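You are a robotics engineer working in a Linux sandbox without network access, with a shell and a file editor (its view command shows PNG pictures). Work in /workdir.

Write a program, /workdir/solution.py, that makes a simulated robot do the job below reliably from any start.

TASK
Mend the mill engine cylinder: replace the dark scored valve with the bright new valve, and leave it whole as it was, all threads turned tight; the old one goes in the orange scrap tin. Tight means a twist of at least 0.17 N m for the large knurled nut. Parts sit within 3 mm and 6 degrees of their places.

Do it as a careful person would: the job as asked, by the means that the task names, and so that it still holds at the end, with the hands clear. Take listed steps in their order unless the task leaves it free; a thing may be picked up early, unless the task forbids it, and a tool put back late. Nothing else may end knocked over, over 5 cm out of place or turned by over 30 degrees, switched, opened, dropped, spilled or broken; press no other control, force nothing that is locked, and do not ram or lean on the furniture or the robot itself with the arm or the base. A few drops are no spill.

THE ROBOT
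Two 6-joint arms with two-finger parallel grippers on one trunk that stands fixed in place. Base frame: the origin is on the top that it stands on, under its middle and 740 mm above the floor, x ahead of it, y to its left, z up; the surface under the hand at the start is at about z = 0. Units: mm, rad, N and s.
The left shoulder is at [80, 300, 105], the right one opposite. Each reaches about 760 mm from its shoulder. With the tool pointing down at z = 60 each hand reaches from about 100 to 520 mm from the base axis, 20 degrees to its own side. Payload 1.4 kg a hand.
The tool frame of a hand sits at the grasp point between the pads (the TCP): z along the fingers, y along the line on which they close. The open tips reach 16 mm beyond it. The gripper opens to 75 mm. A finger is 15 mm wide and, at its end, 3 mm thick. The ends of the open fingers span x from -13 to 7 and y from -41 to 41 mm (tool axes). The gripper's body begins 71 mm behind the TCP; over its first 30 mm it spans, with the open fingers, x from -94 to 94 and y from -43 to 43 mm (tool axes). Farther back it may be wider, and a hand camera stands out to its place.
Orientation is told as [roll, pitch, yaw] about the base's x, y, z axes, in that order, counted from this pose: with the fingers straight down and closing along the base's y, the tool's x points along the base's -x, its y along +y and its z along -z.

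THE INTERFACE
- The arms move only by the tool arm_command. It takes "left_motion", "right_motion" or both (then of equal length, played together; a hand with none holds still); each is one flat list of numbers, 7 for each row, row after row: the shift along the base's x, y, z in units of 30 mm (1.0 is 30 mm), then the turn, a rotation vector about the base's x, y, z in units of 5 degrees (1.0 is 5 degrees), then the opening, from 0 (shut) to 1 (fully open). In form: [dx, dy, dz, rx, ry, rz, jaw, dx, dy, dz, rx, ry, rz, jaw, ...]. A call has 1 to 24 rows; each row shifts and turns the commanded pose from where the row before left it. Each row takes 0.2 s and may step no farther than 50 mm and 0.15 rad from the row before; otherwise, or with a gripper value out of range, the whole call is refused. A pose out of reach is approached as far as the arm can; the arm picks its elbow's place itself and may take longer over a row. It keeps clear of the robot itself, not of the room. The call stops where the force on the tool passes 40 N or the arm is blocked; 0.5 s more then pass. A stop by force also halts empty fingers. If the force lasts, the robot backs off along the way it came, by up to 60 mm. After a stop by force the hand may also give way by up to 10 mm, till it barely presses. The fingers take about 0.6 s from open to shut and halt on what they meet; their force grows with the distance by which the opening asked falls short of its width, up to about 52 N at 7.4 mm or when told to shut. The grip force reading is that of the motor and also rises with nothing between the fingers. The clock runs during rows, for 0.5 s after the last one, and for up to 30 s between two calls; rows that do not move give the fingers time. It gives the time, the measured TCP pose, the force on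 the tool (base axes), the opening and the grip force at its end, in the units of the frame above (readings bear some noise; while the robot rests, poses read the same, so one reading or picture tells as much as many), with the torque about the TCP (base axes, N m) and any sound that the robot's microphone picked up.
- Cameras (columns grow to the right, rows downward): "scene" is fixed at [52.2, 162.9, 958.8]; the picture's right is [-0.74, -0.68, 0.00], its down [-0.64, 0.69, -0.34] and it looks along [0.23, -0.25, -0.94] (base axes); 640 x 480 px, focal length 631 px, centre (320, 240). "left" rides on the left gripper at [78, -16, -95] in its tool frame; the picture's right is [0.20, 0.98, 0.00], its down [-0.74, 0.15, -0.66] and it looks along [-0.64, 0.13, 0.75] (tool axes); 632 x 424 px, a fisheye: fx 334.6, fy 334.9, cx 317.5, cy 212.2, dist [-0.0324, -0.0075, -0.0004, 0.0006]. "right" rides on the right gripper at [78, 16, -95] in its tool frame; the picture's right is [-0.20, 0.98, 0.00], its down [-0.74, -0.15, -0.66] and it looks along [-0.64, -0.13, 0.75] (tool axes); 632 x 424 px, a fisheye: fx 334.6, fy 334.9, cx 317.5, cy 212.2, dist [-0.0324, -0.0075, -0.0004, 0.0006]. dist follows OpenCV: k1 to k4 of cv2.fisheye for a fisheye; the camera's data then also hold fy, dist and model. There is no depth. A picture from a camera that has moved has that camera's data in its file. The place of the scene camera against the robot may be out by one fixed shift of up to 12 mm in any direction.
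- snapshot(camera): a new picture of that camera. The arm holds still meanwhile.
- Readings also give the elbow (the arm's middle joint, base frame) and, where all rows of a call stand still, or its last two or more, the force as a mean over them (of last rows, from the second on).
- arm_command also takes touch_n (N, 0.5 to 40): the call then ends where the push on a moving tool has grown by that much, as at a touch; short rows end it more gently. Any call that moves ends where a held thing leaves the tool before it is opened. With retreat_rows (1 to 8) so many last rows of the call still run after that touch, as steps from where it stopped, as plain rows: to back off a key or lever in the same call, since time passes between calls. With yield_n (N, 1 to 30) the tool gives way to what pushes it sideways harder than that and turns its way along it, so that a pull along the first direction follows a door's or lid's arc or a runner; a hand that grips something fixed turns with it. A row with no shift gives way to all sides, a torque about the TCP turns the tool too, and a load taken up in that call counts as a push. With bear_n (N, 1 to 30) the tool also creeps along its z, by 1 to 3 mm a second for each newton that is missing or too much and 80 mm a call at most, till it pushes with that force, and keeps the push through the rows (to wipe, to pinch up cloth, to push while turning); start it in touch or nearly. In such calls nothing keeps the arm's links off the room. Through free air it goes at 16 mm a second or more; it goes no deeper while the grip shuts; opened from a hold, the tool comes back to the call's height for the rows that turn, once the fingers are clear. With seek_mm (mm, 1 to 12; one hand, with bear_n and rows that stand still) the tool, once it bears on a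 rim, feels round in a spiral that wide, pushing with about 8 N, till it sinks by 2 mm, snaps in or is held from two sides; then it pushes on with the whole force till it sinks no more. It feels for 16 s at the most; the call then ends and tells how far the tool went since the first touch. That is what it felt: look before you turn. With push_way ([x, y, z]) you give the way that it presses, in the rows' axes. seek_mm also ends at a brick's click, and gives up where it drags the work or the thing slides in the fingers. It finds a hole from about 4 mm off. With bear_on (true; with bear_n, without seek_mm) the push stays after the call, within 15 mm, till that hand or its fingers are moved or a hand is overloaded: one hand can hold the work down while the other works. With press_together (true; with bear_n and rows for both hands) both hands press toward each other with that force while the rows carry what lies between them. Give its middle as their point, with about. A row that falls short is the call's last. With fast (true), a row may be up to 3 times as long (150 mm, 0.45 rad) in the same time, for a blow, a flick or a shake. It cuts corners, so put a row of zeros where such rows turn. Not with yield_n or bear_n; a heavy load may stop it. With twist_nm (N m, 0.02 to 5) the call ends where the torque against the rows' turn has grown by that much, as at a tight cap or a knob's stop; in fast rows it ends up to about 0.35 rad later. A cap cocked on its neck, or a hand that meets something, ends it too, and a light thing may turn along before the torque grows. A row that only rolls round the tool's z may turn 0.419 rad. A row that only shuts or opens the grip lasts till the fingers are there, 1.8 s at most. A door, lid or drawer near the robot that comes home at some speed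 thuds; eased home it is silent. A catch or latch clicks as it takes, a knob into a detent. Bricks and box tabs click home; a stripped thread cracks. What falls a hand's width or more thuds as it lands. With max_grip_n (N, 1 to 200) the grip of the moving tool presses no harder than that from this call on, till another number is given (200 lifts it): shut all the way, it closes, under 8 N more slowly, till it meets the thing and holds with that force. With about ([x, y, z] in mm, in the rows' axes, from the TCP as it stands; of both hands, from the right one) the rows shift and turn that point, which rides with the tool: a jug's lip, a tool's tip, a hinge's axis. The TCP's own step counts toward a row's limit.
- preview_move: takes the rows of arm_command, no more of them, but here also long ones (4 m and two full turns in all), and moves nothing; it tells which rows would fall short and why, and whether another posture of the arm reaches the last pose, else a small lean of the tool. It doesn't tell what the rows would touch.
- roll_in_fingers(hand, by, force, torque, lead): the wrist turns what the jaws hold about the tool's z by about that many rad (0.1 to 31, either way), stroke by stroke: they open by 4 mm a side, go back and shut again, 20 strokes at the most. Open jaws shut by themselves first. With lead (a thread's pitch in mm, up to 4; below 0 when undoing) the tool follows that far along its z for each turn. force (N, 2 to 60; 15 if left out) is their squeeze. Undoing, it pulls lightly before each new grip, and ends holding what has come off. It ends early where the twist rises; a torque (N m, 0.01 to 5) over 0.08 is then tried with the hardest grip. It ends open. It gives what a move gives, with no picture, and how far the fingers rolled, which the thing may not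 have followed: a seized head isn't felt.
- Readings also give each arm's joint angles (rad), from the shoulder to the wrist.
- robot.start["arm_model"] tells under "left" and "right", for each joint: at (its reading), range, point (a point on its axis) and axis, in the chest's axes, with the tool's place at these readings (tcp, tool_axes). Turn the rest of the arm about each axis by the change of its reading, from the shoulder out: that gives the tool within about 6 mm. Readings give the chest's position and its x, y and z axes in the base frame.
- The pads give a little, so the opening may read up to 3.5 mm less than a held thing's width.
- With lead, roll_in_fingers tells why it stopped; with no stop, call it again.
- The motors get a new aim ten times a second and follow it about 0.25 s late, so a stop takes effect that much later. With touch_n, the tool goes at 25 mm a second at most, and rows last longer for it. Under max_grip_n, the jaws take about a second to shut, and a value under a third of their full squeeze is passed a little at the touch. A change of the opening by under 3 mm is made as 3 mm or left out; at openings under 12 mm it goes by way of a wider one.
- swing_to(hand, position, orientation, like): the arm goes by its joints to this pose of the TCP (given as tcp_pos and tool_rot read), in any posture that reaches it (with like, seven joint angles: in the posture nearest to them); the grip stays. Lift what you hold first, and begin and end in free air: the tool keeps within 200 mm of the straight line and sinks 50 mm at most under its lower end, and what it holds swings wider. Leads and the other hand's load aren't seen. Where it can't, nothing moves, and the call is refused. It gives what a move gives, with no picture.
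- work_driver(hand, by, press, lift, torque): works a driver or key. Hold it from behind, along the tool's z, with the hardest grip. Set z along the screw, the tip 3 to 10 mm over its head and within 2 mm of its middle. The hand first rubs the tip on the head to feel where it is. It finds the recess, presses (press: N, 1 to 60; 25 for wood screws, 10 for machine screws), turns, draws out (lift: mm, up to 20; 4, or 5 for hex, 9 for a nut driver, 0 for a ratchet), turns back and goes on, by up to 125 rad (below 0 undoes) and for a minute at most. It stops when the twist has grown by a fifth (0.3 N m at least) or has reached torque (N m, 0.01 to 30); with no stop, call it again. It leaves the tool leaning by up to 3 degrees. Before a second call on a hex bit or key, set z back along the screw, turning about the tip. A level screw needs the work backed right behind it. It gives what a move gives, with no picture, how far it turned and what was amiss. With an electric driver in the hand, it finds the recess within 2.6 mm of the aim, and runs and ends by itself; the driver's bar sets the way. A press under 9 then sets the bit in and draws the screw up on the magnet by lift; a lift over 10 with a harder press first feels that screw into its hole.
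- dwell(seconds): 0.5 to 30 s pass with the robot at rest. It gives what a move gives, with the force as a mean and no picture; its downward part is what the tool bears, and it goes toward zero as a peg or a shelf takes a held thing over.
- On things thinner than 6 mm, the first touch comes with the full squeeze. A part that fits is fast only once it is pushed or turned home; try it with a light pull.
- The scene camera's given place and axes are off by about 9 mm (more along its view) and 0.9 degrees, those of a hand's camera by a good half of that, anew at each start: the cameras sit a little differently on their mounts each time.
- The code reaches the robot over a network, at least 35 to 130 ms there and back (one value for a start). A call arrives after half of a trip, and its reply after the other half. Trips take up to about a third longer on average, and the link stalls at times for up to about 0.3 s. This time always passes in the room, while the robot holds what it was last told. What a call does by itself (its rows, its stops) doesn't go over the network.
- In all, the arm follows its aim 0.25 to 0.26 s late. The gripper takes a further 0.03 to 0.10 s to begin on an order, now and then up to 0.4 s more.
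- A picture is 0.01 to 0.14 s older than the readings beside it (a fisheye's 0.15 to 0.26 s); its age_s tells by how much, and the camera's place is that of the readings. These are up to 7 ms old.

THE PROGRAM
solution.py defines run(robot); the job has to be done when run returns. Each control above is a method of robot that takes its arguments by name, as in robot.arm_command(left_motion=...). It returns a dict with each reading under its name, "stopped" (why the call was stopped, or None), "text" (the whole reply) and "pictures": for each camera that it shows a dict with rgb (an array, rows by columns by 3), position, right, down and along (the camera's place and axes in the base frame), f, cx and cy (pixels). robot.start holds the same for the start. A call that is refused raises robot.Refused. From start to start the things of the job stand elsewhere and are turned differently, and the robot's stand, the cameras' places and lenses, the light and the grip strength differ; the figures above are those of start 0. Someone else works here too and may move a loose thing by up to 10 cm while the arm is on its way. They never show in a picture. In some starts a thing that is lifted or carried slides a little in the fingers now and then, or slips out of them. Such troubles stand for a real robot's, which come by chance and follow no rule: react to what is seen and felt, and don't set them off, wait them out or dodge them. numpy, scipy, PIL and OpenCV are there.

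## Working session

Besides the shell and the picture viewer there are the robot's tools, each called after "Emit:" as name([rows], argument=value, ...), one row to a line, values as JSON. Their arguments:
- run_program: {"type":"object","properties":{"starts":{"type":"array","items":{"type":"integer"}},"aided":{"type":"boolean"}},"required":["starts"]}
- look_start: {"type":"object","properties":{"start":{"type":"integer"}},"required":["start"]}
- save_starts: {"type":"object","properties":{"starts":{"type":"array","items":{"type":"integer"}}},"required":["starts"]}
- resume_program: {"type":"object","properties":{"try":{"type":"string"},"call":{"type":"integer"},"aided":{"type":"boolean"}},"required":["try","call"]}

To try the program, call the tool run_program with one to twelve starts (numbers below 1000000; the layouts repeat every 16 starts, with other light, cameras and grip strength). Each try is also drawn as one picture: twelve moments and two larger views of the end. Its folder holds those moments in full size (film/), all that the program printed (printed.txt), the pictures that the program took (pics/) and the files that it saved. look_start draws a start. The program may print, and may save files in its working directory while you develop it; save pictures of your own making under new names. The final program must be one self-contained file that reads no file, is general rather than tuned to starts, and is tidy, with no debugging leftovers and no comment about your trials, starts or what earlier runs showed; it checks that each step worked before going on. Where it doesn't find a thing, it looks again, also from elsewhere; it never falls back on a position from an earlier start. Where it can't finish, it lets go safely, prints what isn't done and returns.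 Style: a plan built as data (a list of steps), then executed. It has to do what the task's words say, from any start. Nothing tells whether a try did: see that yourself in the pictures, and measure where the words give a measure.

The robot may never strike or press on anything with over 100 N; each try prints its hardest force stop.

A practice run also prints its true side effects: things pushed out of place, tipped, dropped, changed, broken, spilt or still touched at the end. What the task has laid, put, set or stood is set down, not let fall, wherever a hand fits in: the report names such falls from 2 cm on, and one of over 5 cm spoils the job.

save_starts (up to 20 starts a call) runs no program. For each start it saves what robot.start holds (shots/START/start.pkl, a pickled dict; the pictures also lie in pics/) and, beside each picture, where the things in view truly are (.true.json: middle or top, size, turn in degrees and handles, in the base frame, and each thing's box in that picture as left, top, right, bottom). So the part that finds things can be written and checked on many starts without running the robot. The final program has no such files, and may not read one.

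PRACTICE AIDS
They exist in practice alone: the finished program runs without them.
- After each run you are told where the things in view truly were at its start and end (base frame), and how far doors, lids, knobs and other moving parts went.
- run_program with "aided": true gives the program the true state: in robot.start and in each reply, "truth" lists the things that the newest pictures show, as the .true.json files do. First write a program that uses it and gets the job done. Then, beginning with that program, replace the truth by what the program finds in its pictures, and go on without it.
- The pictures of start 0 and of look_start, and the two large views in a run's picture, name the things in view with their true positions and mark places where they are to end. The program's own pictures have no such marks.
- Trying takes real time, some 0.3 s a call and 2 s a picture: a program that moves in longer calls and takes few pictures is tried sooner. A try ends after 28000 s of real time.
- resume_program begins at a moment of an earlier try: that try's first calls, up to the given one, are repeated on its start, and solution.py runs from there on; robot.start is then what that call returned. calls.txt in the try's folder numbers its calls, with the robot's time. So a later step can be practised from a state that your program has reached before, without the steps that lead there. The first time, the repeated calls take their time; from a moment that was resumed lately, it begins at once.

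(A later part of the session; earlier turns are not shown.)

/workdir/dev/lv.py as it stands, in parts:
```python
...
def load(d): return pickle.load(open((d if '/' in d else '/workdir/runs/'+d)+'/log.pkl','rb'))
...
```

```bash
cd /workdir; cat dev/src/30_view.py dev/src/40_calib.py
```

```text
# ---------------------------------------------------------------- pictures


class View:
    """One picture and the place of the camera that took it."""

    def __init__(self, picture, frame=None):
        self.rgb = np.asarray(picture["rgb"], np.uint8)
        self.height, self.width = self.rgb.shape[:2]
        self.focal = np.array([picture["f"], picture.get("fy", picture["f"])])
        self.centre = np.array([picture["cx"], picture["cy"]]) - 0.5
        self.dist = np.array(picture["dist"]) if picture.get("model") == "fisheye" else None
        axes = Rotation.from_matrix(np.column_stack([picture[k] for k in ("right", "down", "along")]))
        self.frame = pose(picture["position"], axes.as_matrix()) if frame is None else frame
        self.tone = cv2.GaussianBlur(np.log(self.rgb.astype(np.float32) + 25), (0, 0), 0.7)
        grey = self.tone.mean(axis=2, keepdims=True)
        self.ink = grey + 1.8 * (self.tone - grey)
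        self.covers = []

    def _bent(self, angle):
        return angle * np.polyval(np.r_[self.dist[::-1], 1], angle ** 2)

    def pixels(self, points):
        """Where points, given in the camera's own frame, lie in the picture."""
        if self.dist is None:
            return points[..., :2] / np.maximum(points[..., 2:], 1) * self.focal + self.centre
        radius = np.linalg.norm(points[..., :2], axis=-1, keepdims=True) + 1e-9
        angle = np.minimum(np.arctan2(radius, points[..., 2:]), 1.5)
        return points[..., :2] * self._bent(angle) / radius * self.focal + self.centre

    def project(self, points):
        return self.pixels(place(inverse(self.frame), points))

    def rays(self, pixels):
        plane = (np.asarray(pixels, float) - self.centre) / self.focal
        depth = np.ones_like(plane[..., :1])
        if self.dist is not None:
            radius = np.linalg.norm(plane, axis=-1, keepdims=True) + 1e-9
            angle = radius.copy()
            for _ in range(6):
                angle += radius - self._bent(angle)
            plane, depth = plane * np.sin(angle) / radius, np.cos(angle)
        return unit(np.concatenate([plane, depth], axis=-1)) @ self.frame[:3, :3].T

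    def on_level(self, pixels, z):
        """Where the rays through these pixels meet the height z."""
        rays = self.rays(pixels)
        return self.frame[:3, 3] + rays * ((z - self.frame[2, 3]) / np.minimum(rays[..., 2:], -0.02))

    def inside(self, pixels, border=4):
        inside = np.all((pixels >= border) & (pixels <= np.array([self.width, self.height]) - 1 - border), axis=-1)
        if self.dist is not None:
            inside &= np.linalg.norm(pixels - self.centre, axis=-1) < 328 - border
        return inside

    def clear(self, points, covers=()):
        """Which points, given in the camera's frame, are in the picture with nothing in front."""
        clear = self.inside(self.pixels(points))
        for shape, frame, skin in [*self.covers, *covers]:
            back = inverse(frame)
            clear &= ~shape.hides(back[:3, 3], place(back, points), skin)
        return clear

    def edges(self, shape, frame, covers=()):
        """The visible edge points of a shape at frame (in the camera's frame), in the shape's own."""
        points, tangents = shape.edges(inverse(frame)[:3, 3])
        clear = self.clear(place(frame, points), covers)
        return points[clear], tangents[clear]

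    def across(self, frame, points, tangents):
        """The pixels of edge points, and the directions across their edges."""
        pixels = self.pixels(place(frame, points))
        along = unit(self.pixels(place(frame, points + 0.05 * tangents)) - pixels)
        return pixels, along[:, ::-1] * (1, -1)

    @staticmethod
    def sample(image, pixels):
        pixels = pixels.astype(np.float32)
        return cv2.remap(image, pixels[..., 0], pixels[..., 1], cv2.INTER_LINEAR, borderMode=cv2.BORDER_REPLICATE)

    def steps(self, pixels, normals, reach, brighter=False):
        """Offsets and strengths of the strongest colour steps on a short line through each pixel."""
        offsets = np.arange(-reach - 1.5, reach + 1.6, 0.5)
        line = pixels[:, None] + normals[:, None] * offsets[:, None]
        beside = normals[:, None, ::-1] * (1.2, -1.2)
        colour = sum(self.sample(self.ink, line + k * beside) for k in (-1, 0, 1)) / 3
        change = colour[:, 4:] - colour[:, :-4]
        rise = change.mean(axis=2) if brighter else np.sqrt((change ** 2).mean(axis=2))
        before, here, after = rise[:, :-2], rise[:, 1:-1], rise[:, 2:]
        peaks = np.where((here >= before) & (here > after), here, 0)
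        where = offsets[3:-3] + 0.25 * np.clip((before - after) / (before - 2 * here + after - 1e-9), -1, 1)
        best = np.argsort(-peaks, axis=1)[:, :2 + int(reach) // 4]
        return np.take_along_axis(where, best, 1), np.take_along_axis(peaks, best, 1)


class Fit:
    """A fitted pose: frame, the information on its free parameters, and the share of edges that agree."""

    def __init__(self, frame, values, information, agree, count):
        self.frame, self.values, self.information = frame, values, information
        self.agree, self.count = agree, count


def best_change(slopes, offsets, trust, at, reach, tries):
    """The change of the parameters that lays most edge points on a colour step, sought from several starts."""
    size = len(at)
    changes = np.random.default_rng(0).normal(size=(tries, size))
    travel = np.sqrt(((changes @ slopes.T) ** 2).mean(axis=1))
    changes *= (np.minimum(1.5, 0.6 * reach / (travel + 1e-9)) * np.sqrt(np.linspace(0, 1, tries)))[:, None]
    for width in np.geomspace(max(reach / 3, 1.0), 0.7, 8 if tries > 1 else 4):
        misses = offsets - (changes @ slopes.T)[..., None]
        weights = trust / (1 + (misses / width) ** 2) ** 2
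        nearest = weights.argmax(axis=2)[..., None]
        miss = np.take_along_axis(misses, nearest, 2)[..., 0]
        weight = np.take_along_axis(weights, nearest, 2)[..., 0] / width ** 2
        information = (slopes.T * weight[:, None]) @ slopes
        pull = (weight * miss) @ slopes - (at + changes)
        changes += np.linalg.solve(information + np.eye(size), pull[..., None])[..., 0]
    support = (trust * np.exp(-((offsets - (changes @ slopes.T)[..., None]) / 1.2) ** 2)).max(axis=2).sum(axis=1)
    best = np.argmax(support - 0.5 * ((at + changes) ** 2).sum(axis=1))
    return changes[best], information[best], support[best] / len(slopes)


def fit_edges(sights, frame_of, spread, reaches=(8, 4, 2), start=None, brighter=False):
    """Moves frame_of(values) till the edges of its shape lie on colour steps.

    Each sight is (view, to_camera, edges): to_camera turns the frame into one in the camera's axes,
    and edges gives the visible edge points there. spread is the prior uncertainty of the values.
    """
    spread = np.asarray(spread, float)
    values = np.zeros(len(spread)) if start is None else np.array(start, float)
    information, agree, count = np.zeros((len(spread),) * 2), 0.0, 0
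    for reach in reaches:
        frame = frame_of(values)
        probes = [frame_of(values + 1e-3 * step) for step in np.diag(spread)]
        slopes, offsets, strengths = [], [], []
        for view, to_camera, edges in sights:
            points, tangents = edges(to_camera(frame))
            if len(points) < 4:
                continue
            pixels, normals = view.across(to_camera(frame), points, tangents)
            moved = view.pixels(np.array([place(to_camera(probe), points) for probe in probes]))
            slopes.append(((moved - pixels) * normals).sum(axis=2).T / 1e-3)
            offset, strength = view.steps(pixels, normals, reach, brighter)
            offsets.append(offset)
            strengths.append(strength)
        if not slopes:
            return Fit(frame, values, information, 0.0, 0)
        trust = np.clip((np.vstack(strengths) - 0.03) / 0.17, 0, 1)
        change, information, agree = best_change(np.vstack(slopes), np.vstack(offsets), trust, values / spread,
                                                 reach, 1 if reach < 4 else int(4 * reach))
        values, count = values + change * spread, len(trust)
    return Fit(frame_of(values), values, information / np.outer(spread, spread), float(agree), count)


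def calibrate_mount(shots, mount):
    """The camera's true frame in the tool's, from the fingers' outlines in shots of (view, gap)."""
    def outline(gap):
        points, tangents = [], []
        for side in (-1, 1):
            corners = (FINGER + (0, gap / 2, 0)) * (1, side, 1)
            for a, b, count, first, last in FINGER_EDGES:
                points.append(corners[a] + np.outer(np.linspace(first, last, count), corners[b] - corners[a]))
                tangents.append(np.tile(side * unit(corners[b] - corners[a]), (count, 1)))
        return np.vstack(points), np.vstack(tangents)

    shifts = np.array(list(itertools.product(np.arange(-15, 15.1, 1.5), repeat=3)))
    scores = np.zeros(len(shifts))
    for view, gap in shots:
        points, tangents = outline(gap)
        normals = view.across(inverse(mount), points, tangents)[1]
        pixels = view.pixels(place(inverse(mount), points - shifts[:, None]))
        grey = cv2.GaussianBlur(view.tone.mean(axis=2), (0, 0), 1.5)
        rise = view.sample(grey, pixels + 2.5 * normals) - view.sample(grey, pixels - 2.5 * normals)
        scores += np.clip(rise, -0.3, 0.3).mean(axis=1)
    sights = [(view, inverse, lambda _, edges=outline(gap): edges) for view, gap in shots]
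    fits = [fit_edges(sights, lambda values: nudged(mount, values), [4] * 3 + [0.3 * DEG] * 3, (6, 4, 2, 2),
                      np.r_[shift, 0, 0, 0], brighter=True) for shift in shifts[np.argsort(-scores)[:4]]]
    return max(fits, key=lambda fit: fit.agree)
```

```bash
cd /workdir; cat dev/src/50_arm.py dev/dbg.py dev/ecommon.py dev/mk.sh dev/lg.sh
```

```text
# ---------------------------------------------------------------- arms


class Trouble(Exception):
    """A step did not work out."""


class Arm:
    """One arm. Its poses are true ones: the motors' readings corrected by what the pictures have shown."""

    JOINTS = [0, 1, 3, 4, 5, 6]
    FRICTION = np.array([5, 10, 7, 7, 6, 8]) * 1e-3

    def __init__(self, robot, side):
        self.robot, self.side = robot, side
        model, chest = robot.start["arm_model"][side], np.array(robot.start["chest position"]).round()
        self.home = np.array(model["at"])[self.JOINTS]
        self.limits = np.array(model["range"])[self.JOINTS]
        self.pivots = np.array(model["point"])[self.JOINTS] + chest
        self.axes = unit(np.array(model["axis"])[self.JOINTS])
        self.home_pose = pose(model["tcp"] + chest, Rotation.from_matrix(np.transpose(model["tool_axes"])).as_matrix())
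        self.base = self.pivots[0, :2]
        self.offsets, self.sag, self.jaw = np.zeros(6), np.zeros(6), 1.0
        self.take(robot.start, lost_aim=True)
        self.mount = inverse(self.forward(self.joints)) @ View(robot.start["pictures"][side]).frame

    def forward(self, joints, with_jacobian=False):
        frame, pivots, axes = np.eye(4), [], []
        for pivot, axis, angle in zip(self.pivots, self.axes, joints - self.home):
            pivots.append(place(frame, pivot))
            axes.append(frame[:3, :3] @ axis)
            link = turn(axis * angle)
            frame = frame @ pose(pivot - link @ pivot, link)
        frame = frame @ self.home_pose
        if not with_jacobian:
            return frame
        return frame, np.vstack([np.cross(axes, frame[:3, 3] - np.array(pivots)).T, np.transpose(axes)])

    def solve(self, goal, seed=None):
        """The joint angles for a pose, or None."""
        if seed is None:
            seed = self.home.copy()
            bearing = np.arctan2(*(goal[:2, 3] - self.base)[::-1])
            seed[0] = bearing * np.sign(self.axes[0, 2])
            seed[5] = wrapped(np.arctan2(-goal[0, 1], goal[1, 1]) - bearing) * np.sign(self.axes[5, 2])
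        joints, scale = np.array(seed, float), np.array([1, 1, 1, 200, 200, 200])
        for _ in range(25):
            frame, jacobian = self.forward(joints, True)
            miss, jacobian = step_between(frame, goal) * scale, jacobian * scale[:, None]
            if length(miss) < 0.005:
                return joints
            change = np.linalg.solve(jacobian.T @ jacobian + 4 * np.eye(6), jacobian.T @ miss)
            joints += change * min(1, 0.4 / np.abs(change).max())
        return None

    def slack(self, goal):
        """How far the joints stay from their ends at a pose; below zero it is out of reach."""
        joints = self.solve(goal)
        if joints is None:
            return -1.0
        joints = joints - self.offsets
        return float(np.minimum(joints - self.limits[:, 0], self.limits[:, 1] - joints).min())

    def take(self, reply, lost_aim=False):
        """Takes in the readings of a reply."""
        def reading(name):
            return np.array(reply[f"{self.side}_{name}"], float)
        read = pose(reading("tcp_pos"), Rotation.from_euler("xyz", reading("tool_rot")).as_matrix() @ DOWN)
        rounded = reading("joint angles")[self.JOINTS]
        joints = self.solve(read, rounded)
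        self.joints = rounded if joints is None else joints
        self.gap, self.grip_force = float(reading("finger_gap")), float(reading("gripper_force"))
        self.force, self.torque, self.reply = reading("ft_force"), reading("torque"), reply
        if lost_aim:
            self.aim = self.joints + self.sag

    @property
    def tool(self):
        return self.forward(self.joints + self.offsets)

    def play(self, path, **options):
        """Sends the aim along a list of joint angles. Tells whether the call ran to its end."""
        largest = np.array([45, 0.14]) * (3 if options.get("fast") else 1)
        aims, rows = [self.aim], []
        for joints in path:
            start, joints = aims[-1], np.clip(joints, self.limits[:, 0] + 0.004, self.limits[:, 1] - 0.004)
            size = np.linalg.norm(step_between(self.forward(start), self.forward(joints)).reshape(2, 3), axis=1)
            count = int((size / largest).max()) + 1
            for k in range(1, count + 1):
                aims.append(start + (joints - start) * k / count)
                step = step_between(self.forward(aims[-2]), self.forward(aims[-1]))
                rows.append([*(step[:3] / 30), *(step[3:] / (5 * DEG)), self.jaw])
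        for first in range(0, len(rows), 24):
            motion = np.ravel(rows[first:first + 24]).tolist()
            reply = self.robot.arm_command(**{f"{self.side}_motion": motion}, **options)
            self.aim = aims[min(first + 24, len(rows))]
            cut_short = bool(reply["stopped"]) or "out of reach" in reply["text"]
            self.take(reply, lost_aim=cut_short or "bear_n" in options or "yield_n" in options)
            if cut_short:
                return False
        return True

    def follow(self, path, **options):
        """Moves along a list of true joint angles, leading each joint by its friction."""
        aims, before, lead = [], self.joints, self.aim - self.joints - self.sag
        for joints in path:
            joints = joints - self.offsets
            change = joints - before
            lead = np.where(np.abs(change) > 1.5e-3, self.FRICTION * np.sign(change), lead)
            lead = np.clip(lead, -self.FRICTION, self.FRICTION)
            aims.append(joints + lead + self.sag)
            before = joints
        return self.play(aims, **options)

    def joints_for(self, goal, seed=None):
        joints = self.solve(goal, seed)
        if joints is None:
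            raise Trouble(f"the {self.side} hand cannot reach {goal[:3, 3].round()}")
        return joints

    def slide(self, goal, pace=12.0, **options):
        """A straight move, at pace mm a row."""
        start, path = self.tool, [self.joints + self.offsets]
        step = step_between(start, goal)
        count = int(max(1, np.ceil(length(step[:3]) / pace), np.ceil(length(step[3:]) / 0.1)))
        for k in range(1, count + 1):
            path.append(self.joints_for(nudged(start, step * k / count), path[-1]))
        return self.follow(path[1:], **options)

    def swing(self, goal, pace=0.07):
        """A move by the joints."""
        start, end = self.joints + self.offsets, self.joints_for(goal)
        count = int(max(1, np.ceil(np.abs(end - start).max() / pace)))
        return self.follow([start + (end - start) * k / count for k in range(1, count + 1)])

    def settle(self, goal, within=0.7, tries=6):
        """Works the joints up to a pose close by, against their friction and the load."""
        wanted = self.joints_for(goal, self.joints) - self.offsets
        for _ in range(tries):
            miss = step_between(self.tool, goal)
            if length(miss[:3]) < within and length(miss[3:]) < within * DEG:
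                break
            error = wanted - self.joints
            way = np.sign(error)
            aim = way * np.maximum(way * (self.aim + 0.8 * error), way * (wanted + self.sag) + 0.6 * self.FRICTION)
            aim = np.where(np.abs(error) > 1e-3, aim, self.aim)
            self.play([self.aim + np.clip(aim - self.aim, -0.03, 0.03)])
            lag = self.aim - self.joints
            self.sag = np.clip(self.sag, lag - 1.4 * self.FRICTION, lag + 1.4 * self.FRICTION)
        return length(step_between(self.tool, goal)[:3])

    def set_jaw(self, gap, **options):
        self.jaw = float(np.clip(gap / 75, 0, 1))
        self.play([self.aim], **options)

    def snap(self):
        """A picture of the hand's camera, taken at rest."""
        picture = self.robot.snapshot(camera=self.side)["pictures"][self.side]
        view = View(picture, self.tool @ self.mount)
        view.covers = [(gripper_shape(self.gap), inverse(self.mount), 1.5)]
        return view


def hand_pose(position, yaw, pitch=0.0):
    """The fingers down at position and turned by yaw; pitch lifts the camera's side."""
    return pose(position, turn((0, 0, yaw)) @ turn((0, pitch, 0)) @ DOWN)


import pickle, time
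np.set_printoptions(precision=2,suppress=True,linewidth=220)
LOG=[];_out=open('log.txt','w')
def say(*a): print(*a,file=_out,flush=True)
def dump(): pickle.dump(LOG,open('log.pkl','wb'))
class Spy:
    def __init__(s,robot): s.r=robot;s.start=robot.start;s.Refused=robot.Refused;s.n=0;s.truth=robot.start.get('truth');s.t=0
    def __getattr__(s,name):
        def call(**kw):
            r=getattr(s.r,name)(**kw);s.n+=1;s.t=r.get('time_s',s.t)
            s.truth=r.get('truth')
            if name=='snapshot': s.pic=r['pictures'][kw['camera']]
            extra=[l for l in r['text'].split('\n') if not l.startswith(('left_','right_','chest','time_s','taken')) and 'joints allow' not in l]
            if extra or r['stopped']: say('   #%d'%s.n,name,r['stopped'],extra)
            return r
        return call
_snap=Arm.snap
def snap(self):
    v=_snap(self)
    LOG.append(dict(n=self.robot.n,side=self.side,pic=self.robot.pic,tool=self.tool,mount=self.mount.copy(),gap=self.gap,joints=self.joints.copy(),offsets=self.offsets.copy(),truth=self.robot.truth))
    return v
Arm.snap=snap
def tr(robot,*names):
    return [(t['name'].split()[-1],t['centre'],t.get('yaw'),t.get('tilt')) for t in (robot.truth or []) if 'centre' in t and any(n in t['name'] for n in names)]
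def show(A,tag):
    T=A.tool;say('#%d t=%.0f'%(A.robot.n,A.robot.t),tag,'p',T[:3,3],'z',T[:2,2]/DEG,'yaw %.1f'%(np.arctan2(-T[0,1],T[1,1])/DEG),'F',A.force,'T',A.torque,'gap',A.gap,A.grip_force)
def body(nuts=(1,1),plate=True,chest=True):
    top=Shape().box((-78,-52,12),(78,52,24))
    top.solid(list(itertools.product((-39,39),(-25,25),(24,82)))).join(Shape(8).box((-270,-70,0),(270,180,12)))
    if plate: top.box((-39,-25,102),(39,25,112))
    if chest: top.box((-39,-25,82),(39,25,102))
    for k,x in zip(nuts,(-29,29)):
        if k: top.rod((x,0,112),12.3,13)
    return top
def look(A,W,shape,wide=False):
    v=A.snap();q=A.joints+A.offsets
    fit=fit_edges([(v,lambda t:inverse(t@A.mount)@W,lambda fc:v.edges(shape,fc))],lambda x:A.forward(q+x),[0.03 if wide else 0.006]*6,(30,12,4,2) if wide else (8,4,2))
    b=A.tool;A.offsets=A.offsets+fit.values
    say('   look #%d'%A.robot.n,'%.2f'%fit.agree,fit.count,step_between(b,A.tool)[:3],(A.offsets*1e3).round(0))
    return v
def calib(A):
    y=300 if A.side=='left' else -300
    A.swing(hand_pose((300,y,150),0));A.swing(hand_pose((230,y,100),0,25*DEG));sh=[]
    for g in (75,45,22):
        A.set_jaw(g);A.play([A.aim]);sh.append((A.snap(),A.gap))
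    f=calibrate_mount(sh,A.mount);A.mount=f.frame;say('mount',f.values,f.agree)
#!/bin/bash
cd /workdir/dev; cat src/*.py dbg.py "$@" > ../solution.py
#!/bin/bash
cd /workdir; d=$(ls -d runs/* | tail -1); echo $d; cat $d/log.txt | cut -c1-${1:-400}
```

```bash
cd /workdir; cat dev/e5.py dev/e6.py; head -c 600 dev/state.py; echo; cat dev/dv.py dev/lv.py dev/mont.py; tail -12 runs/009_start2/calls.txt; ls runs/009_start2 runs/009_start2/pics | head -80
```

```text
def arc(A,c,y0,y1,z0,z1,step=0.4):
    n=int(np.ceil(abs(y1-y0)/step));P=[];q=None
    for k in range(1,n+1):
        q=A.joints_for(hand_pose((c[0],c[1],z0+(z1-z0)*k/n),y0+(y1-y0)*k/n),q);P.append(q)
    return P
def run(robot):
  robot=Spy(robot)
  try:
    c=[t for t in robot.start['truth'] if t['name']=='blue valve chest'][0]['centre'];W=flat(c[0],c[1],0,-np.pi/2)
    A=Arm(robot,'left');calib(A);A.set_jaw(42)
    nut=place(W,(-29,0,0));yaw=np.arctan2(*(nut[:2]-A.base)[::-1])
    A.swing(hand_pose(nut+(-20,90,160),yaw));A.swing(hand_pose(nut+(0,0,152),yaw));look(A,W,body(),True)
    z=130.5;y0=yaw-1.9;y1=yaw+1.9
    g=hand_pose(nut+(0,0,z),yaw);A.slide(g,8);A.settle(g);look(A,W,body());A.settle(g);show(A,'at')
    A.follow(arc(A,nut,yaw,y0,z,z),fast=True);show(A,'back')
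    for i in range(24):
        A.set_jaw(0);show(A,'shut')
        if i==0:
            for k in range(6): A.follow(arc(A,nut,y0+k*.04,y0+k*.04+.04,z,z));show(A,'break')
        A.follow(arc(A,nut,y0+(.24 if i==0 else 0),y1,z,z+0.6),fast=True);show(A,'turned');say(tr(robot,'nut')[:1])
        if i>7:
            z1=A.tool[2,3];aim=A.aim.copy();A.play([A.solve(shifted(A.forward(aim),(0,0,9)),aim)]);show(A,'pull')
            if A.tool[2,3]-z1>4: say('off');break
            A.play([aim])
        A.set_jaw(42);z+=0.3
        A.follow(arc(A,nut,y1,y0,z,z),fast=True);show(A,'back')
    A.snap();A.slide(shifted(A.tool,(0,0,12)));A.snap();show(A,'up');say(tr(robot,'nut','cyl'))
  finally: dump()
def arc(A,c,y0,y1,z0,z1,step=0.4):
    n=int(np.ceil(abs(y1-y0)/step));P=[];q=None
    for k in range(1,n+1):
        q=A.joints_for(hand_pose((c[0],c[1],z0+(z1-z0)*k/n),y0+(y1-y0)*k/n),q);P.append(q)
    return P
def goto(A,p,yaw,pace=12,settle=True):
    g=hand_pose(p,yaw);A.slide(g,pace)
    if settle: A.settle(g,1.0,4)
    return g
def setdown(A,p,yaw,gap):
    goto(A,np.array(p)+(0,0,8),yaw);A.snap();show(A,'above');goto(A,np.array(p)-(0,0,2),yaw,3,False);show(A,'down');say(tr(A.robot,'nut','chest','valve'))
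    A.set_jaw(gap);A.sag[:]=0;A.snap();goto(A,np.array(p)+(0,0,30),yaw,15,False);A.snap()
def run(robot):
  robot=Spy(robot);say(robot.start.keys());now=robot.start;robot.start=STATE['start']
  try:
    W=flat(290,75,0,-np.pi/2)
    A=Arm(robot,'left');A.mount=STATE['mount'];A.offsets=STATE['offsets'];A.take(now,True);A.jaw=0
    goto(A,(290,104,158),-0.7,settle=False);A.snap();goto(A,(350,170,150),-0.7,25,False)
    setdown(A,(380,170,30),-0.7,42)
    goto(A,(350,150,150),-0.7,25,False)
    nut=place(W,(29,0,0));yaw=np.arctan2(*(nut[:2]-A.base)[::-1])
    z=130.5;y0=yaw-1.9;y1=yaw+1.9
    goto(A,nut+(0,0,150),-np.pi/2,20,False);look(A,W,body((0,1)));g=goto(A,nut+(0,0,z),-np.pi/2);look(A,W,body((0,1)));A.settle(g)
    A.follow(arc(A,nut,-np.pi/2,y0,z,z),fast=True)
    for i in range(14):
        A.set_jaw(0)
        if i==0:
            for k in range(8): A.follow(arc(A,nut,y0+k*.015,y0+k*.015+.015,z,z));show(A,'break');say(tr(robot,'nut'))
        A.follow(arc(A,nut,y0+(.12 if i==0 else 0),y1,z,z+0.6),fast=True);show(A,'turned')
        if i>7:
            z1=A.tool[2,3];aim=A.aim.copy();A.play([A.solve(shifted(A.forward(aim),(0,0,9)),aim)]);show(A,'pull')
            if A.tool[2,3]-z1>3: say('off');break
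            A.play([aim])
        A.set_jaw(42);z+=0.2
        A.follow(arc(A,nut,y1,y0,z,z),fast=True)
    goto(A,nut+(0,0,150),y1,settle=False);A.snap();goto(A,(290,110,155),y1,25,False);goto(A,(350,130,140),-0.7,25,False)
    setdown(A,(400,115,30),-0.7,42)
    goto(A,(360,130,140),-0.7,25,False);A.set_jaw(70);Y=-np.pi/2
    for name,zg,spot,sh in (('plate',119.5,(280,260,29.5),body((0,0))),('chest',101.5,(370,265,31.5),body((0,0),False))):
        goto(A,(290,75,155),-0.5,25,False);A.snap();goto(A,(290,75,150),Y,25,False);look(A,W,sh)
        g=goto(A,(290,75,zg),Y);look(A,W,sh);A.settle(g);A.set_jaw(0);show(A,'grip');A.snap();say(tr(robot,'chest'))
        for zz in (zg+8,zg+16,zg+26,152):
            goto(A,(290,75,zz),Y,4);show(A,'lift');A.snap();say(tr(robot,'chest'))
        goto(A,(spot[0],spot[1],150),Y,20,False);A.snap();setdown(A,spot,Y,70)
        goto(A,(spot[0],spot[1],90),Y+0.7,20,False);A.snap();goto(A,(spot[0],spot[1],150),Y+0.7,20,False)
    for yaw in (0.3,-0.5,Y,-2.4):
        goto(A,(290,75,150),yaw,25,False);A.snap()
    A.set_jaw(42);goto(A,(290,75,125),Y,25,False);A.snap();goto(A,(290,75,110),Y,25,False);A.snap();say(robot.truth);show(A,'end')
    pickle.dump(dict(offsets=A.offsets,aim=A.aim,sag=A.sag),open('state.pkl','wb'))
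  finally: dump()
import base64
STATE=pickle.loads(base64.b64decode(b'gASVHxYAAAAAAAB9lCiMBXN0YXJ0lH2UKIwHc3RvcHBlZJROjAR0ZXh0lFiwAgAAdGltZV9zOiAwLjAKbGVmdF90Y3BfcG9zOiBbMzk3LjAsIDI5NS4xLCAxMTIuOV0KbGVmdF90b29sX3JvdDogWy0wLjAwOSwgMC4wMTUsIDAuMDAyXQpsZWZ0X2Z0X2ZvcmNlOiBbMC4xLCAtMC4xLCAtMS4wXQpsZWZ0X3RvcnF1ZTogWzAuMCwgLTAuMDEsIDAuMDNdCmxlZnRfZmluZ2VyX2dhcDogNzQuOQpsZWZ0X2dyaXBwZXJfZm9yY2U6IDAuMQpsZWZ0X2pvaW50IGFuZ2xlczogWzAuMDA5LCAwLjQ0MiwgMC4wLCAxLjMzNSwgMS4zODEsIDEuNTYyLCAwLjAxXQpsZWZ0X2VsYm93OiBbMTkzLjEsIDI5OS4wLCAzNDQuMF0KcmlnaHRfdGNwX3BvczogWzM5Ni4wLCAtMjk1LjgsIDExOS43XQpyaWdodF90b29sX3JvdDogWzAuMDA3LCAwLjAz
import glob,pickle,os,sys,json
import numpy as np
np.set_printoptions(precision=2,suppress=True,linewidth=220)
for f in sorted(glob.glob('/workdir/dev/src/*.py')): exec(compile(open(f).read(),f,'exec'),globals())
from mont import mont
def draw(view,items,scale=2,crop=None,gamma=0.75):
    im=(255*(view.rgb[:,:,::-1]/255.)**gamma).astype(np.uint8)
    im=cv2.resize(im,None,fx=scale,fy=scale,interpolation=cv2.INTER_CUBIC)
    cols=[(0,0,255),(0,255,0),(255,0,255),(255,255,0),(0,255,255),(255,0,0)]
    for k,px in enumerate(items):
        for a in px:
            x,y=((a+.5)*scale).astype(int);im[max(y-1,0):max(y+1,0),max(x-1,0):max(x+1,0)]=cols[k%6]
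    if crop is not None:
        x0,y0,x1,y1=[int(max(0,c)*scale) for c in crop];im=im[y0:y1,x0:x1]
    return im
def epx(view,shape,fc,covers=()): return view.pixels(place(fc,view.edges(shape,fc,covers)[0]))
def truth(s,name):
    return [t for t in json.load(open(f'/workdir/shots/{s}/pics/000_scene.true.json'))['things'] if t['name']==name and 'centre' in t]
from dv import *
def last(k=-1): return sorted(glob.glob('/workdir/runs/*'))[k]
def load(d): return pickle.load(open((d if '/' in d else '/workdir/runs/'+d)+'/log.pkl','rb'))
def mkview(l):
    v=View(l['pic'],l['tool']@l['mount']) if l['side']!='scene' else View(l['pic'])
    if l['side']!='scene': v.covers=[(gripper_shape(l['gap']),inverse(l['mount']),1.5)]
    return v
if __name__=='__main__':
    L=load(last() if sys.argv[1]=='-' else sys.argv[1]);ns=[int(x) for x in sys.argv[2].split(',')]
    sc=float(sys.argv[3]) if len(sys.argv)>3 else 1
    crop=[int(x) for x in sys.argv[4].split(',')] if len(sys.argv)>4 else (0,0,640,480)
    S=[min(L,key=lambda l:abs(l['n']-n)) for n in ns]
    ims=[draw(mkview(l),[],sc,crop) for l in S]
    mont(ims,max(1,min(len(ims),1450//ims[0].shape[1])),'/tmp/a.png',1,[l['n'] for l in S])
import sys,cv2,numpy as np
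def mont(ims,cols,out,scale=1,labels=None):
    ims=[cv2.resize(i,None,fx=scale,fy=scale,interpolation=cv2.INTER_CUBIC if scale>1 else cv2.INTER_AREA) if scale!=1 else i.copy() for i in ims]
    h=max(i.shape[0] for i in ims);w=max(i.shape[1] for i in ims)
    rows=-(-len(ims)//cols);M=np.zeros((rows*h,cols*w,3),np.uint8)
    for k,i in enumerate(ims):
        if i.ndim==2: i=cv2.cvtColor(i,cv2.COLOR_GRAY2BGR)
        if labels: cv2.putText(i,str(labels[k]),(3,14),0,0.45,(0,255,255),1)
        M[k//cols*h:k//cols*h+i.shape[0],k%cols*w:k%cols*w+i.shape[1]]=i
    cv2.imwrite(out,M)
259 301.6 s snapshot
260 303.8 s arm_command
261 303.9 s snapshot
262 306.7 s arm_command
263 306.8 s snapshot
264 309.2 s arm_command
265 309.2 s snapshot
266 310.2 s arm_command
267 312.6 s arm_command
268 312.7 s snapshot
269 313.5 s arm_command
270 313.5 s snapshot
runs/009_start2:
calls.txt
film
film.png
log.pkl
log.txt
pics
printed.txt
solution.py
state.pkl

runs/009_start2/pics:
094_left.json
094_left.png
101_left.json
101_left.png
105_left.json
105_left.png
107_left.json
107_left.png
111_left.json
111_left.png
116_left.json
116_left.png
183_left.json
183_left.png
192_left.json
192_left.png
195_left.json
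195_left.png
197_left.json
197_left.png
202_left.json
202_left.png
204_left.json
204_left.png
207_left.json
207_left.png
215_left.json
215_left.png
221_left.json
221_left.png
227_left.json
227_left.png
230_left.json
230_left.png
232_left.json
232_left.png
235_left.json
235_left.png
241_left.json
241_left.png
244_left.json
244_left.png
246_left.json
246_left.png
248_left.json
248_left.png
252_left.json
252_left.png
254_left.json
254_left.png
258_left.json
258_left.png
261_left.json
261_left.png
265_left.json
265_left.png
271_left.json
271_left.png
274_left.json
274_left.png
277_left.json
277_left.png
279_left.json
279_left.png
284_left.json
284_left.png
288_left.json
288_left.png
```

```bash
cd /workdir; cat runs/009_start2/log.txt | cut -c1-220; cat dev/geo1.py
```

```text
dict_keys(['stopped', 'text', 'time_s', 'left_tcp_pos', 'left_tool_rot', 'left_ft_force', 'left_torque', 'left_finger_gap', 'left_gripper_force', 'left_joint angles', 'left_elbow', 'right_tcp_pos', 'right_tool_rot', 'rig
#8 t=110 above p [380.16 170.5   37.24] z [-0.12  0.13] yaw -39.8 F [-1.9  0.1 -0.8] T [ 0.01 -0.01 -0.02] gap 23.4 60.6
#9 t=111 down p [381.96 169.04  28.84] z [ 0.22 -0.09] yaw -39.9 F [-0.4  0.   0.9] T [-0.06  0.01 -0.01] gap 23.4 60.1
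[('valve', [234.0, -60.0, 21.0], -56.0, 0), ('chest', [290.0, 75.0, 92.0], -90.0, 0), ('plate', [290.0, 75.0, 107.0], -90.0, 0), ('nut', [385.0, 165.0, 20.0], 172.0, 1), ('nut', [290.0, 46.0, 118.0], -90.0, 0), ('board',
   look #16 0.61 335 [-1.09  1.53 -0.23] [-16.  -7.  13.  13.  -5.  36.]
   look #21 0.57 310 [ 0.01 -0.36 -0.28] [-14. -10.  18.   8.  -2.  33.]
#30 t=128 break p [289.97  46.73 130.43] z [-0.3   0.18] yaw -156.3 F [-1.5  1.1 -0.4] T [-0.05  0.09 -0.03] gap 23.4 60.3
[('nut', [385.0, 165.0, 19.0], 172.0, 0), ('nut', [290.0, 46.0, 118.0], -90.0, 0)]
#31 t=129 break p [290.06  46.72 130.42] z [-0.26  0.08] yaw -155.9 F [-0.1  0.   0. ] T [ 0.01  0.07 -0.07] gap 23.4 60.1
[('nut', [385.0, 165.0, 19.0], 172.0, 0), ('nut', [290.0, 46.0, 118.0], -89.0, 0)]
#32 t=130 break p [290.13  46.5  130.74] z [-0.19 -0.02] yaw -154.2 F [0.7 1.2 0.7] T [-0.17 -0.11 -0.07] gap 23.4 60.3
[('nut', [385.0, 165.0, 19.0], 172.0, 0), ('nut', [290.0, 46.0, 118.0], -88.0, 0)]
#33 t=131 break p [289.92  46.5  130.55] z [-0.29 -0.06] yaw -153.9 F [-1.2  2.8  0. ] T [ 0.02  0.05 -0.15] gap 23.4 60.2
[('nut', [385.0, 165.0, 19.0], 172.0, 0), ('nut', [290.0, 46.0, 118.0], -87.0, 0)]
#34 t=131 break p [290.2   46.69 130.56] z [-0.28 -0.06] yaw -153.1 F [-1.   1.2 -0.6] T [ 0.02  0.13 -0.03] gap 23.4 60.1
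[('nut', [385.0, 165.0, 19.0], 172.0, 0), ('nut', [290.0, 46.0, 118.0], -87.0, 0)]
#35 t=132 break p [290.17  46.67 130.61] z [-0.34  0.11] yaw -151.7 F [-1.9  1.6 -0.8] T [-0.27 -0.2  -0.09] gap 23.4 60.1
[('nut', [385.0, 165.0, 19.0], 172.0, 0), ('nut', [290.0, 46.0, 118.0], -85.0, 0)]
#36 t=133 break p [290.06  46.65 130.63] z [-0.33  0.11] yaw -150.7 F [-1.9  2.8  0.3] T [-0.46 -0.21 -0.07] gap 23.4 59.3
[('nut', [385.0, 165.0, 19.0], 172.0, 0), ('nut', [290.0, 46.0, 118.0], -84.0, 0)]
#37 t=134 break p [290.05  46.65 130.65] z [-0.35  0.17] yaw -150.1 F [ 0.2  1.6 -0.3] T [-0.01  0.13 -0.07] gap 23.4 60.1
[('nut', [385.0, 165.0, 19.0], 172.0, 0), ('nut', [290.0, 46.0, 118.0], -84.0, 0)]
#38 t=136 turned p [288.87  46.89 130.28] z [-0.99  0.36] yaw 61.1 F [-1.5  0.6  1.5] T [-0.14 -0.16 -0.05] gap 23.4 59.9
#42 t=143 turned p [289.28  46.37 131.19] z [-0.98  0.15] yaw 60.8 F [-1.9 -1.6 -0.2] T [-0.08 -0.31 -0.04] gap 23.8 60.0
#46 t=150 turned p [289.18  46.46 132.77] z [-0.97 -0.06] yaw 60.9 F [ 0.4 -1.1  0.8] T [-0.06 -0.18 -0.06] gap 23.8 60.2
#50 t=158 turned p [288.79  46.16 132.57] z [-1.06 -0.21] yaw 61.0 F [-0.6 -1.6  1.4] T [-0.07 -0.22  0.  ] gap 23.8 60.3
#54 t=165 turned p [288.9   45.66 132.6 ] z [-1.11  0.16] yaw 60.6 F [-2.8  0.9 -0.6] T [-0.42 -0.5  -0.02] gap 23.8 59.6
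#58 t=173 turned p [288.91  45.76 132.91] z [-1.17  0.27] yaw 60.6 F [-1.9  0.5 -0.4] T [-0.36 -0.43 -0.04] gap 23.4 59.7
#62 t=180 turned p [288.99  46.04 132.82] z [-1.31  0.15] yaw 60.4 F [-1.5  0.   0.5] T [-0.33 -0.47 -0.03] gap 23.4 59.9
#66 t=187 turned p [289.89  46.67 133.1 ] z [-1.12  0.24] yaw 61.1 F [-0.3 -1.5  0.6] T [ 0.   -0.13 -0.02] gap 23.8 60.1
#70 t=194 turned p [288.91  45.77 132.89] z [-1.18  0.14] yaw 61.2 F [-0.3 -0.4  0.9] T [-0.05 -0.11 -0.05] gap 23.8 60.1
#71 t=195 pull p [288.11  46.17 133.01] z [-1.42  0.41] yaw 61.3 F [-2.8  0.5 -6. ] T [-0.28 -0.25 -0.04] gap 23.8 60.4
#76 t=203 turned p [289.41  45.86 133.31] z [-1.38  0.25] yaw 61.2 F [ 0.2 -1.4  0.5] T [-0.01 -0.03 -0.03] gap 23.8 60.3
#77 t=204 pull p [289.95  45.55 138.51] z [-1.28  0.19] yaw 61.4 F [ 0.2  0.3 -1.6] T [-0.03  0.01  0.01] gap 23.8 59.6
off
#87 t=216 above p [398.91 116.64  34.91] z [-0.15  0.18] yaw -40.0 F [-0.9  0.9 -1.2] T [-0.03  0.01  0.07] gap 23.8 60.0
#88 t=218 down p [402.02 114.7   31.66] z [ 0.56 -0.23] yaw -40.0 F [-0.2  0.4  0.3] T [-0.04 -0.02  0.  ] gap 23.8 60.1
[('valve', [234.0, -60.0, 21.0], -56.0, 0), ('chest', [290.0, 75.0, 92.0], -90.0, 0), ('plate', [290.0, 75.0, 107.0], -90.0, 0), ('nut', [385.0, 165.0, 19.0], 172.0, 0), ('nut', [406.0, 109.0, 23.0], -178.0, 1), ('board'
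   look #98 0.61 338 [ 0.15 -0.59 -0.26] [-14.  -7.  14.   9.  -4.  36.]
   look #101 0.59 303 [1.21 0.03 0.8 ] [-18.  -1.   3.  17.  -7.  30.]
#107 t=234 grip p [290.59  74.16 119.31] z [ 0.16 -0.12] yaw -90.1 F [-0.2 -0.2 -0.1] T [-0.02  0.08  0.  ] gap 49.5 59.9
[('chest', [290.0, 75.0, 92.0], -90.0, 0), ('plate', [290.0, 75.0, 107.0], -90.0, 0)]
#113 t=238 lift p [289.89  75.22 127.33] z [0.05 0.  ] yaw -89.9 F [ 0.   1.  -2.7] T [ 0.03  0.01 -0.01] gap 49.5 59.9
[('chest', [290.0, 75.0, 92.0], -90.0, 0), ('plate', [290.0, 75.0, 115.0], -90.0, 0)]
#119 t=243 lift p [290.11  74.91 135.32] z [ 0.04 -0.06] yaw -90.1 F [ 0.5 -0.7 -2.7] T [ 0.   -0.02  0.01] gap 49.5 60.0
[('chest', [290.0, 75.0, 92.0], -90.0, 0), ('plate', [290.0, 75.0, 123.0], -90.0, 0)]
#122 t=245 lift p [289.42  75.17 145.45] z [-0.13 -0.05] yaw -89.9 F [-0.9  0.8 -3.1] T [-0.03 -0.02  0.03] gap 49.5 60.1
[('chest', [290.0, 75.0, 92.0], -90.0, 0), ('plate', [289.0, 75.0, 133.0], -90.0, 0)]
#124 t=246 lift p [289.55  74.27 152.33] z [-0.08 -0.23] yaw -90.1 F [-0.6  1.7 -4.6] T [ 0.01 -0.01 -0.02] gap 49.5 60.3
[('chest', [290.0, 75.0, 92.0], -90.0, 0), ('plate', [289.0, 74.0, 140.0], -90.0, 0)]
#133 t=254 above p [279.46 259.94  36.51] z [-0.21  0.13] yaw -90.1 F [ 0.4  0.5 -3.3] T [-0.02  0.02  0.  ] gap 49.5 60.3
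#134 t=256 down p [281.14 259.56  28.51] z [-0.1   0.01] yaw -89.8 F [ 0.5  0.  -1.6] T [ 0.04 -0.01 -0.02] gap 49.5 60.1
[('valve', [234.0, -60.0, 21.0], -56.0, 0), ('chest', [290.0, 75.0, 92.0], -90.0, 0), ('plate', [285.0, 259.0, 17.0], -90.0, 0), ('nut', [385.0, 165.0, 19.0], 172.0, 0), ('nut', [406.0, 109.0, 19.0], -178.0, 0), ('board'
   look #145 0.62 297 [-0.88 -0.72 -0.18] [-14.   3.  -0.  20.  -5.  38.]
   look #149 0.61 292 [0.45 1.21 1.42] [-18.   1.  -3.  27.  -8.  27.]
#151 t=272 grip p [290.21  75.68 101.65] z [-0.01 -0.23] yaw -89.7 F [ 1.1 -1.3  1.3] T [ 0.19  0.1  -0.03] gap 49.9 59.9
[('chest', [290.0, 75.0, 92.0], -90.0, 0), ('plate', [285.0, 259.0, 17.0], -90.0, 0)]
#155 t=275 lift p [289.32  75.29 108.83] z [-0.45  0.36] yaw -90.0 F [-0.4  1.6 -4.6] T [-0.03  0.    0.  ] gap 49.9 59.8
[('chest', [290.0, 74.0, 99.0], -90.0, 0), ('plate', [285.0, 259.0, 17.0], -90.0, 0)]
#160 t=278 lift p [290.22  74.82 116.6 ] z [-0.17  0.23] yaw -89.9 F [ 0.9 -0.6 -2.8] T [0.   0.02 0.02] gap 49.9 60.6
[('chest', [290.0, 74.0, 106.0], -90.0, 0), ('plate', [285.0, 259.0, 17.0], -90.0, 0)]
#163 t=280 lift p [290.09  75.24 127.87] z [-0.06  0.05] yaw -90.2 F [-1.2  1.3 -4.9] T [-0.04 -0.03  0.03] gap 49.9 59.8
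[('chest', [290.0, 74.0, 118.0], -90.0, 0), ('plate', [285.0, 259.0, 17.0], -90.0, 0)]
#166 t=283 lift p [290.36  74.87 152.38] z [-0.17  0.12] yaw -89.9 F [-0.4  1.9 -5.7] T [-0.01 -0.05 -0.04] gap 49.9 59.9
[('chest', [291.0, 73.0, 143.0], -90.0, 0), ('plate', [285.0, 259.0, 17.0], -90.0, 0)]
#174 t=291 above p [370.27 264.93  39.18] z [ 0.03 -0.06] yaw -89.9 F [-0.1  0.  -4.4] T [0.01 0.01 0.05] gap 49.9 60.7
#175 t=293 down p [369.59 264.92  31.16] z [ 0.14 -0.01] yaw -89.9 F [-0.2 -0.5 -2.3] T [-0.03  0.03  0.  ] gap 49.9 60.6
[('valve', [234.0, -60.0, 21.0], -56.0, 0), ('chest', [373.0, 261.0, 23.0], -90.0, 0), ('plate', [285.0, 259.0, 17.0], -90.0, 0), ('nut', [385.0, 165.0, 19.0], 172.0, 0), ('nut', [406.0, 109.0, 19.0], -178.0, 0), ('valve
[{'name': 'bright new valve', 'centre': [234.0, -60.0, 21.0], 'size': [24.0, 22.0, 17.0], 'yaw': -56.0, 'tilt': 0, 'foot_top_z': [12.0, 29.0]}, {'name': 'blue valve chest', 'centre': [373.0, 261.0, 22.0], 'size': [78.0, 
#195 t=314 end p [291.69  71.65 110.24] z [ 0.11 -0.23] yaw -90.0 F [ 0.3 -1.1  0.3] T [ 0.02 -0.03 -0.01] gap 41.7 0.1
from lv import *
exec(open('ecommon.py').read())
L=load('009_start2');W=flat(290,75,0,-np.pi/2);V={}
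def base(n):
    s=body((0,0),n<105,n<150)
    if n>150: s.oblong(39,25,82)
    return s
for l in L:
    n=l['n']
    if n in (96,98,101,143,145,149,184,186,188,190,193,195):
        v=mkview(l);sh=base(n);T=l['tool'];M=l['mount']
        f=fit_edges([(v,lambda t:inverse(t@M)@W,lambda fc:v.edges(sh,fc))],lambda x:nudged(T,x),[3]*3+[1*DEG]*3,(12,6,3,2))
        v.frame=f.frame@M;V[n]=v;print(n,f.values[:3],round(f.agree,2),end='; ')
print()
def feat(name,make,p0,sig,ns,reach=(5,3,2,2)):
    p=np.array(p0,float)
    for r in reach:
        J=[];O=[];S=[]
        sh=make(p)
        for n in ns:
            v=V[n];fc=inverse(v.frame)@W;eye=inverse(fc)[:3,3]
            def allpts(s):
                s2=Shape(s.spacing);s2.points,s2.tangents,s2.rounds=s.points,s.tangents,s.rounds;return s2.edges(eye)
            P,T=allpts(sh);ok=~sh.hides(eye,P)&v.clear(place(fc,P),[(base(n),fc,-0.6)])
            if ok.sum()<2: continue
            px,nr=v.across(fc,P[ok],T[ok]);sl=[]
            for k in range(len(p)):
                q=p.copy();q[k]+=1e-5*sig[k];Q=allpts(make(q))[0]
                sl.append(((v.pixels(place(fc,Q[ok]))-px)*nr).sum(1)/1e-5 if len(Q)==len(P) else np.zeros(len(px)))
            o,s=v.steps(px,nr,r);J.append(np.array(sl).T);O.append(o);S.append(s)
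        ch,inf,ag=best_change(np.vstack(J),np.vstack(O),np.clip((np.vstack(S)-.03)/.17,0,1),(p-p0)/sig,r,40 if r>3 else 1);p=p+ch*sig
    print(name,p,round(ag,2));return make(p)
bare=(184,186,188,190,193,195);allv=list(V);ch=(143,145,149)
F=[feat('feet',lambda p:Shape(2).box((-p[0],-p[1],24),(p[0],p[1],p[2])),[33.1,37.1,29.1],[3,3,2],allv,(8,5,3,2)),
feat('cover-',lambda p:Shape(2).rod((-p[0],0,p[1]),p[2],p[3],0),[47.1,54,26.1,6.1],[2,2,2,1],allv,(8,5,3,2)),
feat('cover+',lambda p:Shape(2).rod((p[0]-p[3],0,p[1]),p[2],p[3],0),[47.1,54,26.1,6.1],[2,2,2,1],allv,(8,5,3,2)),
feat('face',lambda p:Shape(2).oblong(p[0],p[1],p[2]),[39.1,25.1,82],[1,1,1],bare),
feat('studs',lambda p:Shape(1.5).rod((p[0],0,82),p[1],p[2]-82).rod((-p[0],0,82),p[1],p[2]-82),[29,2.8,123],[.5,.5,1],bare),
feat('rim',lambda p:Shape(2).box((-p[0],-p[1],82),(p[0],p[1],p[2])),[15.1,14.1,84.5],[1.5,1.5,1],bare),
feat('window',lambda p:Shape(2).oblong(p[0],p[1],102),[17.1,15.6],[2,2],ch),
feat('chole',lambda p:Shape(1).circle(np.array((29,0,102)),p[0]).circle(np.array((-29,0,102)),p[0]),[3.7],[.5],ch),
feat('valve',lambda p:Shape(1.5).box((-12,-11,82),(12,11,p[0]),False).box((p[1],-p[4],p[0]),(p[2],p[4],p[3])).box((-p[2],-p[4],p[0]),(-p[1],p[4],p[3])),[93.1,3.1,7.6,99.1,11.1],[1.5,1,1,.5,.5],bare)]
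ims=[]
for n in (184,190,195,143):
    v=V[n];fc=inverse(v.frame)@W;ims.append(draw(v,[epx(v,s,fc,[(base(n),fc,-.6)]) for s in (F[:5]+F[5:6]+F[8:] if n>150 else F[:3]+F[6:8])],3,(200,10,440,210)))
mont(ims,2,'/tmp/a.png')
```

View /workdir/runs/009_start2/film.png

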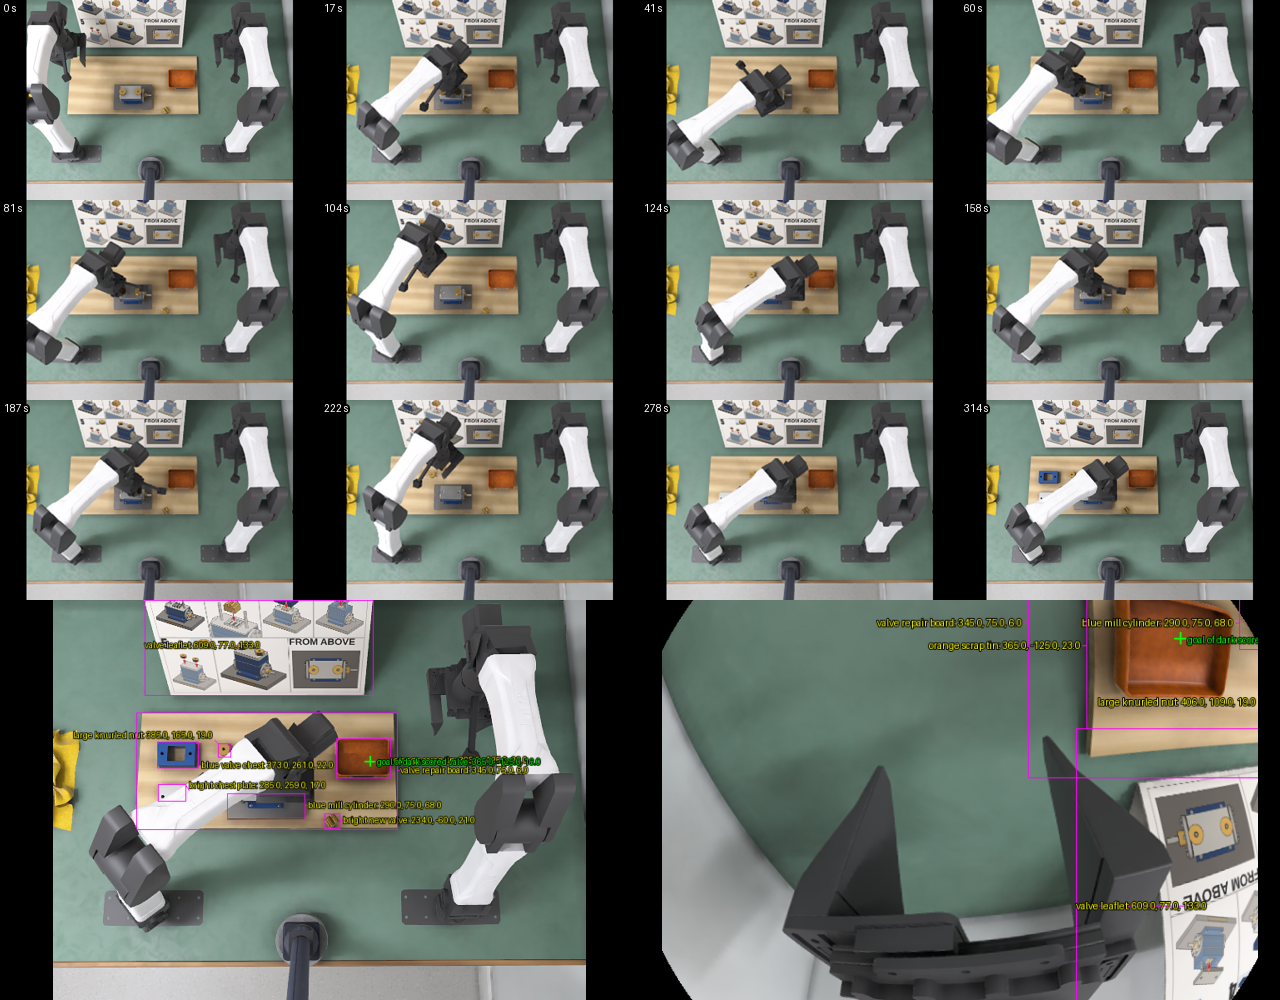

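```bash
cd /workdir/dev; python -c "
from lv import *
L=load('009_start2');print([l['n'] for l in L])
"; python lv.py 009_start2 184,188,190,193,195,176 1.15; cat ../shots/2/pics/000_scene.true.json | head -c 3000
```

```text
[2, 8, 11, 13, 16, 21, 79, 87, 90, 92, 96, 98, 101, 108, 114, 120, 123, 125, 127, 133, 136, 138, 140, 143, 145, 149, 152, 156, 161, 164, 167, 169, 174, 177, 179, 181, 184, 186, 188, 190, 193, 195]
{"time_s": 0.0, "things": [{"name": "bright new valve", "centre": [234.0, -60.0, 21.0], "size": [24.0, 22.0, 17.0], "yaw": -56.0, "tilt": 0, "foot_top_z": [12.0, 29.0], "box": [325, 256, 344, 274]}, {"name": "blue valve chest", "centre": [290.0, 75.0, 92.0], "size": [78.0, 50.0, 20.0], "yaw": -90.0, "tilt": 0, "foot_top_z": [82.0, 102.0], "box": [226, 210, 277, 241]}, {"name": "bright chest plate", "centre": [290.0, 75.0, 107.0], "size": [78.0, 50.0, 10.0], "yaw": -90.0, "tilt": 0, "foot_top_z": [102.0, 112.0], "box": [225, 206, 276, 238]}, {"name": "large knurled nut", "centre": [290.0, 104.0, 118.0], "size": [25.0, 25.0, 13.0], "yaw": -90.0, "tilt": 0, "foot_top_z": [112.0, 125.0], "box": [222, 212, 240, 229]}, {"name": "large knurled nut", "centre": [290.0, 46.0, 118.0], "size": [25.0, 25.0, 13.0], "yaw": -90.0, "tilt": 0, "foot_top_z": [112.0, 125.0], "box": [260, 212, 277, 229]}, {"name": "orange scrap tin", "top": [365.0, -125.0, 16.0], "size": [96.0, 66.0], "yaw": -90.0}, {"name": "orange scrap tin", "centre": [365.0, -125.0, 23.0], "size": [110.0, 80.0, 22.0], "yaw": -90.0, "tilt": 0, "foot_top_z": [12.0, 34.0], "box": [340, 166, 404, 213]}, {"name": "valve repair board", "centre": [345.0, 75.0, 6.0], "size": [540.0, 250.0, 12.0], "yaw": -90.0, "tilt": 0, "foot_top_z": [0.0, 12.0], "box": [98, 135, 413, 275]}, {"name": "blue mill cylinder", "centre":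 [290.0, 75.0, 68.0], "size": [156.0, 104.0, 111.0], "yaw": -90.0, "tilt": 0, "foot_top_z": [12.0, 123.0], "box": [209, 202, 302, 263]}, {"name": "yellow duster", "centre": [329.0, 556.0, 13.0], "corners": [[228.0, 640.0, 1.0], [216.0, 480.0, 1.0], [433.0, 486.0, 1.0], [429.0, 641.0, 1.0]], "top_z": 46.0, "own_corners": [[216.0, 480.0, 1.0], [433.0, 486.0, 1.0], [429.0, 641.0, 1.0], [228.0, 640.0, 1.0]], "lies_open": 0.4, "box": [5, 223, 13, 232]}, {"name": "valve leaflet", "centre": [609.0, 77.0, 133.0], "size": [420.0, 193.0, 265.0], "yaw": -90.0, "tilt": 0, "foot_top_z": [0.0, 265.0], "box": [110, 0, 384, 114]}]}
```

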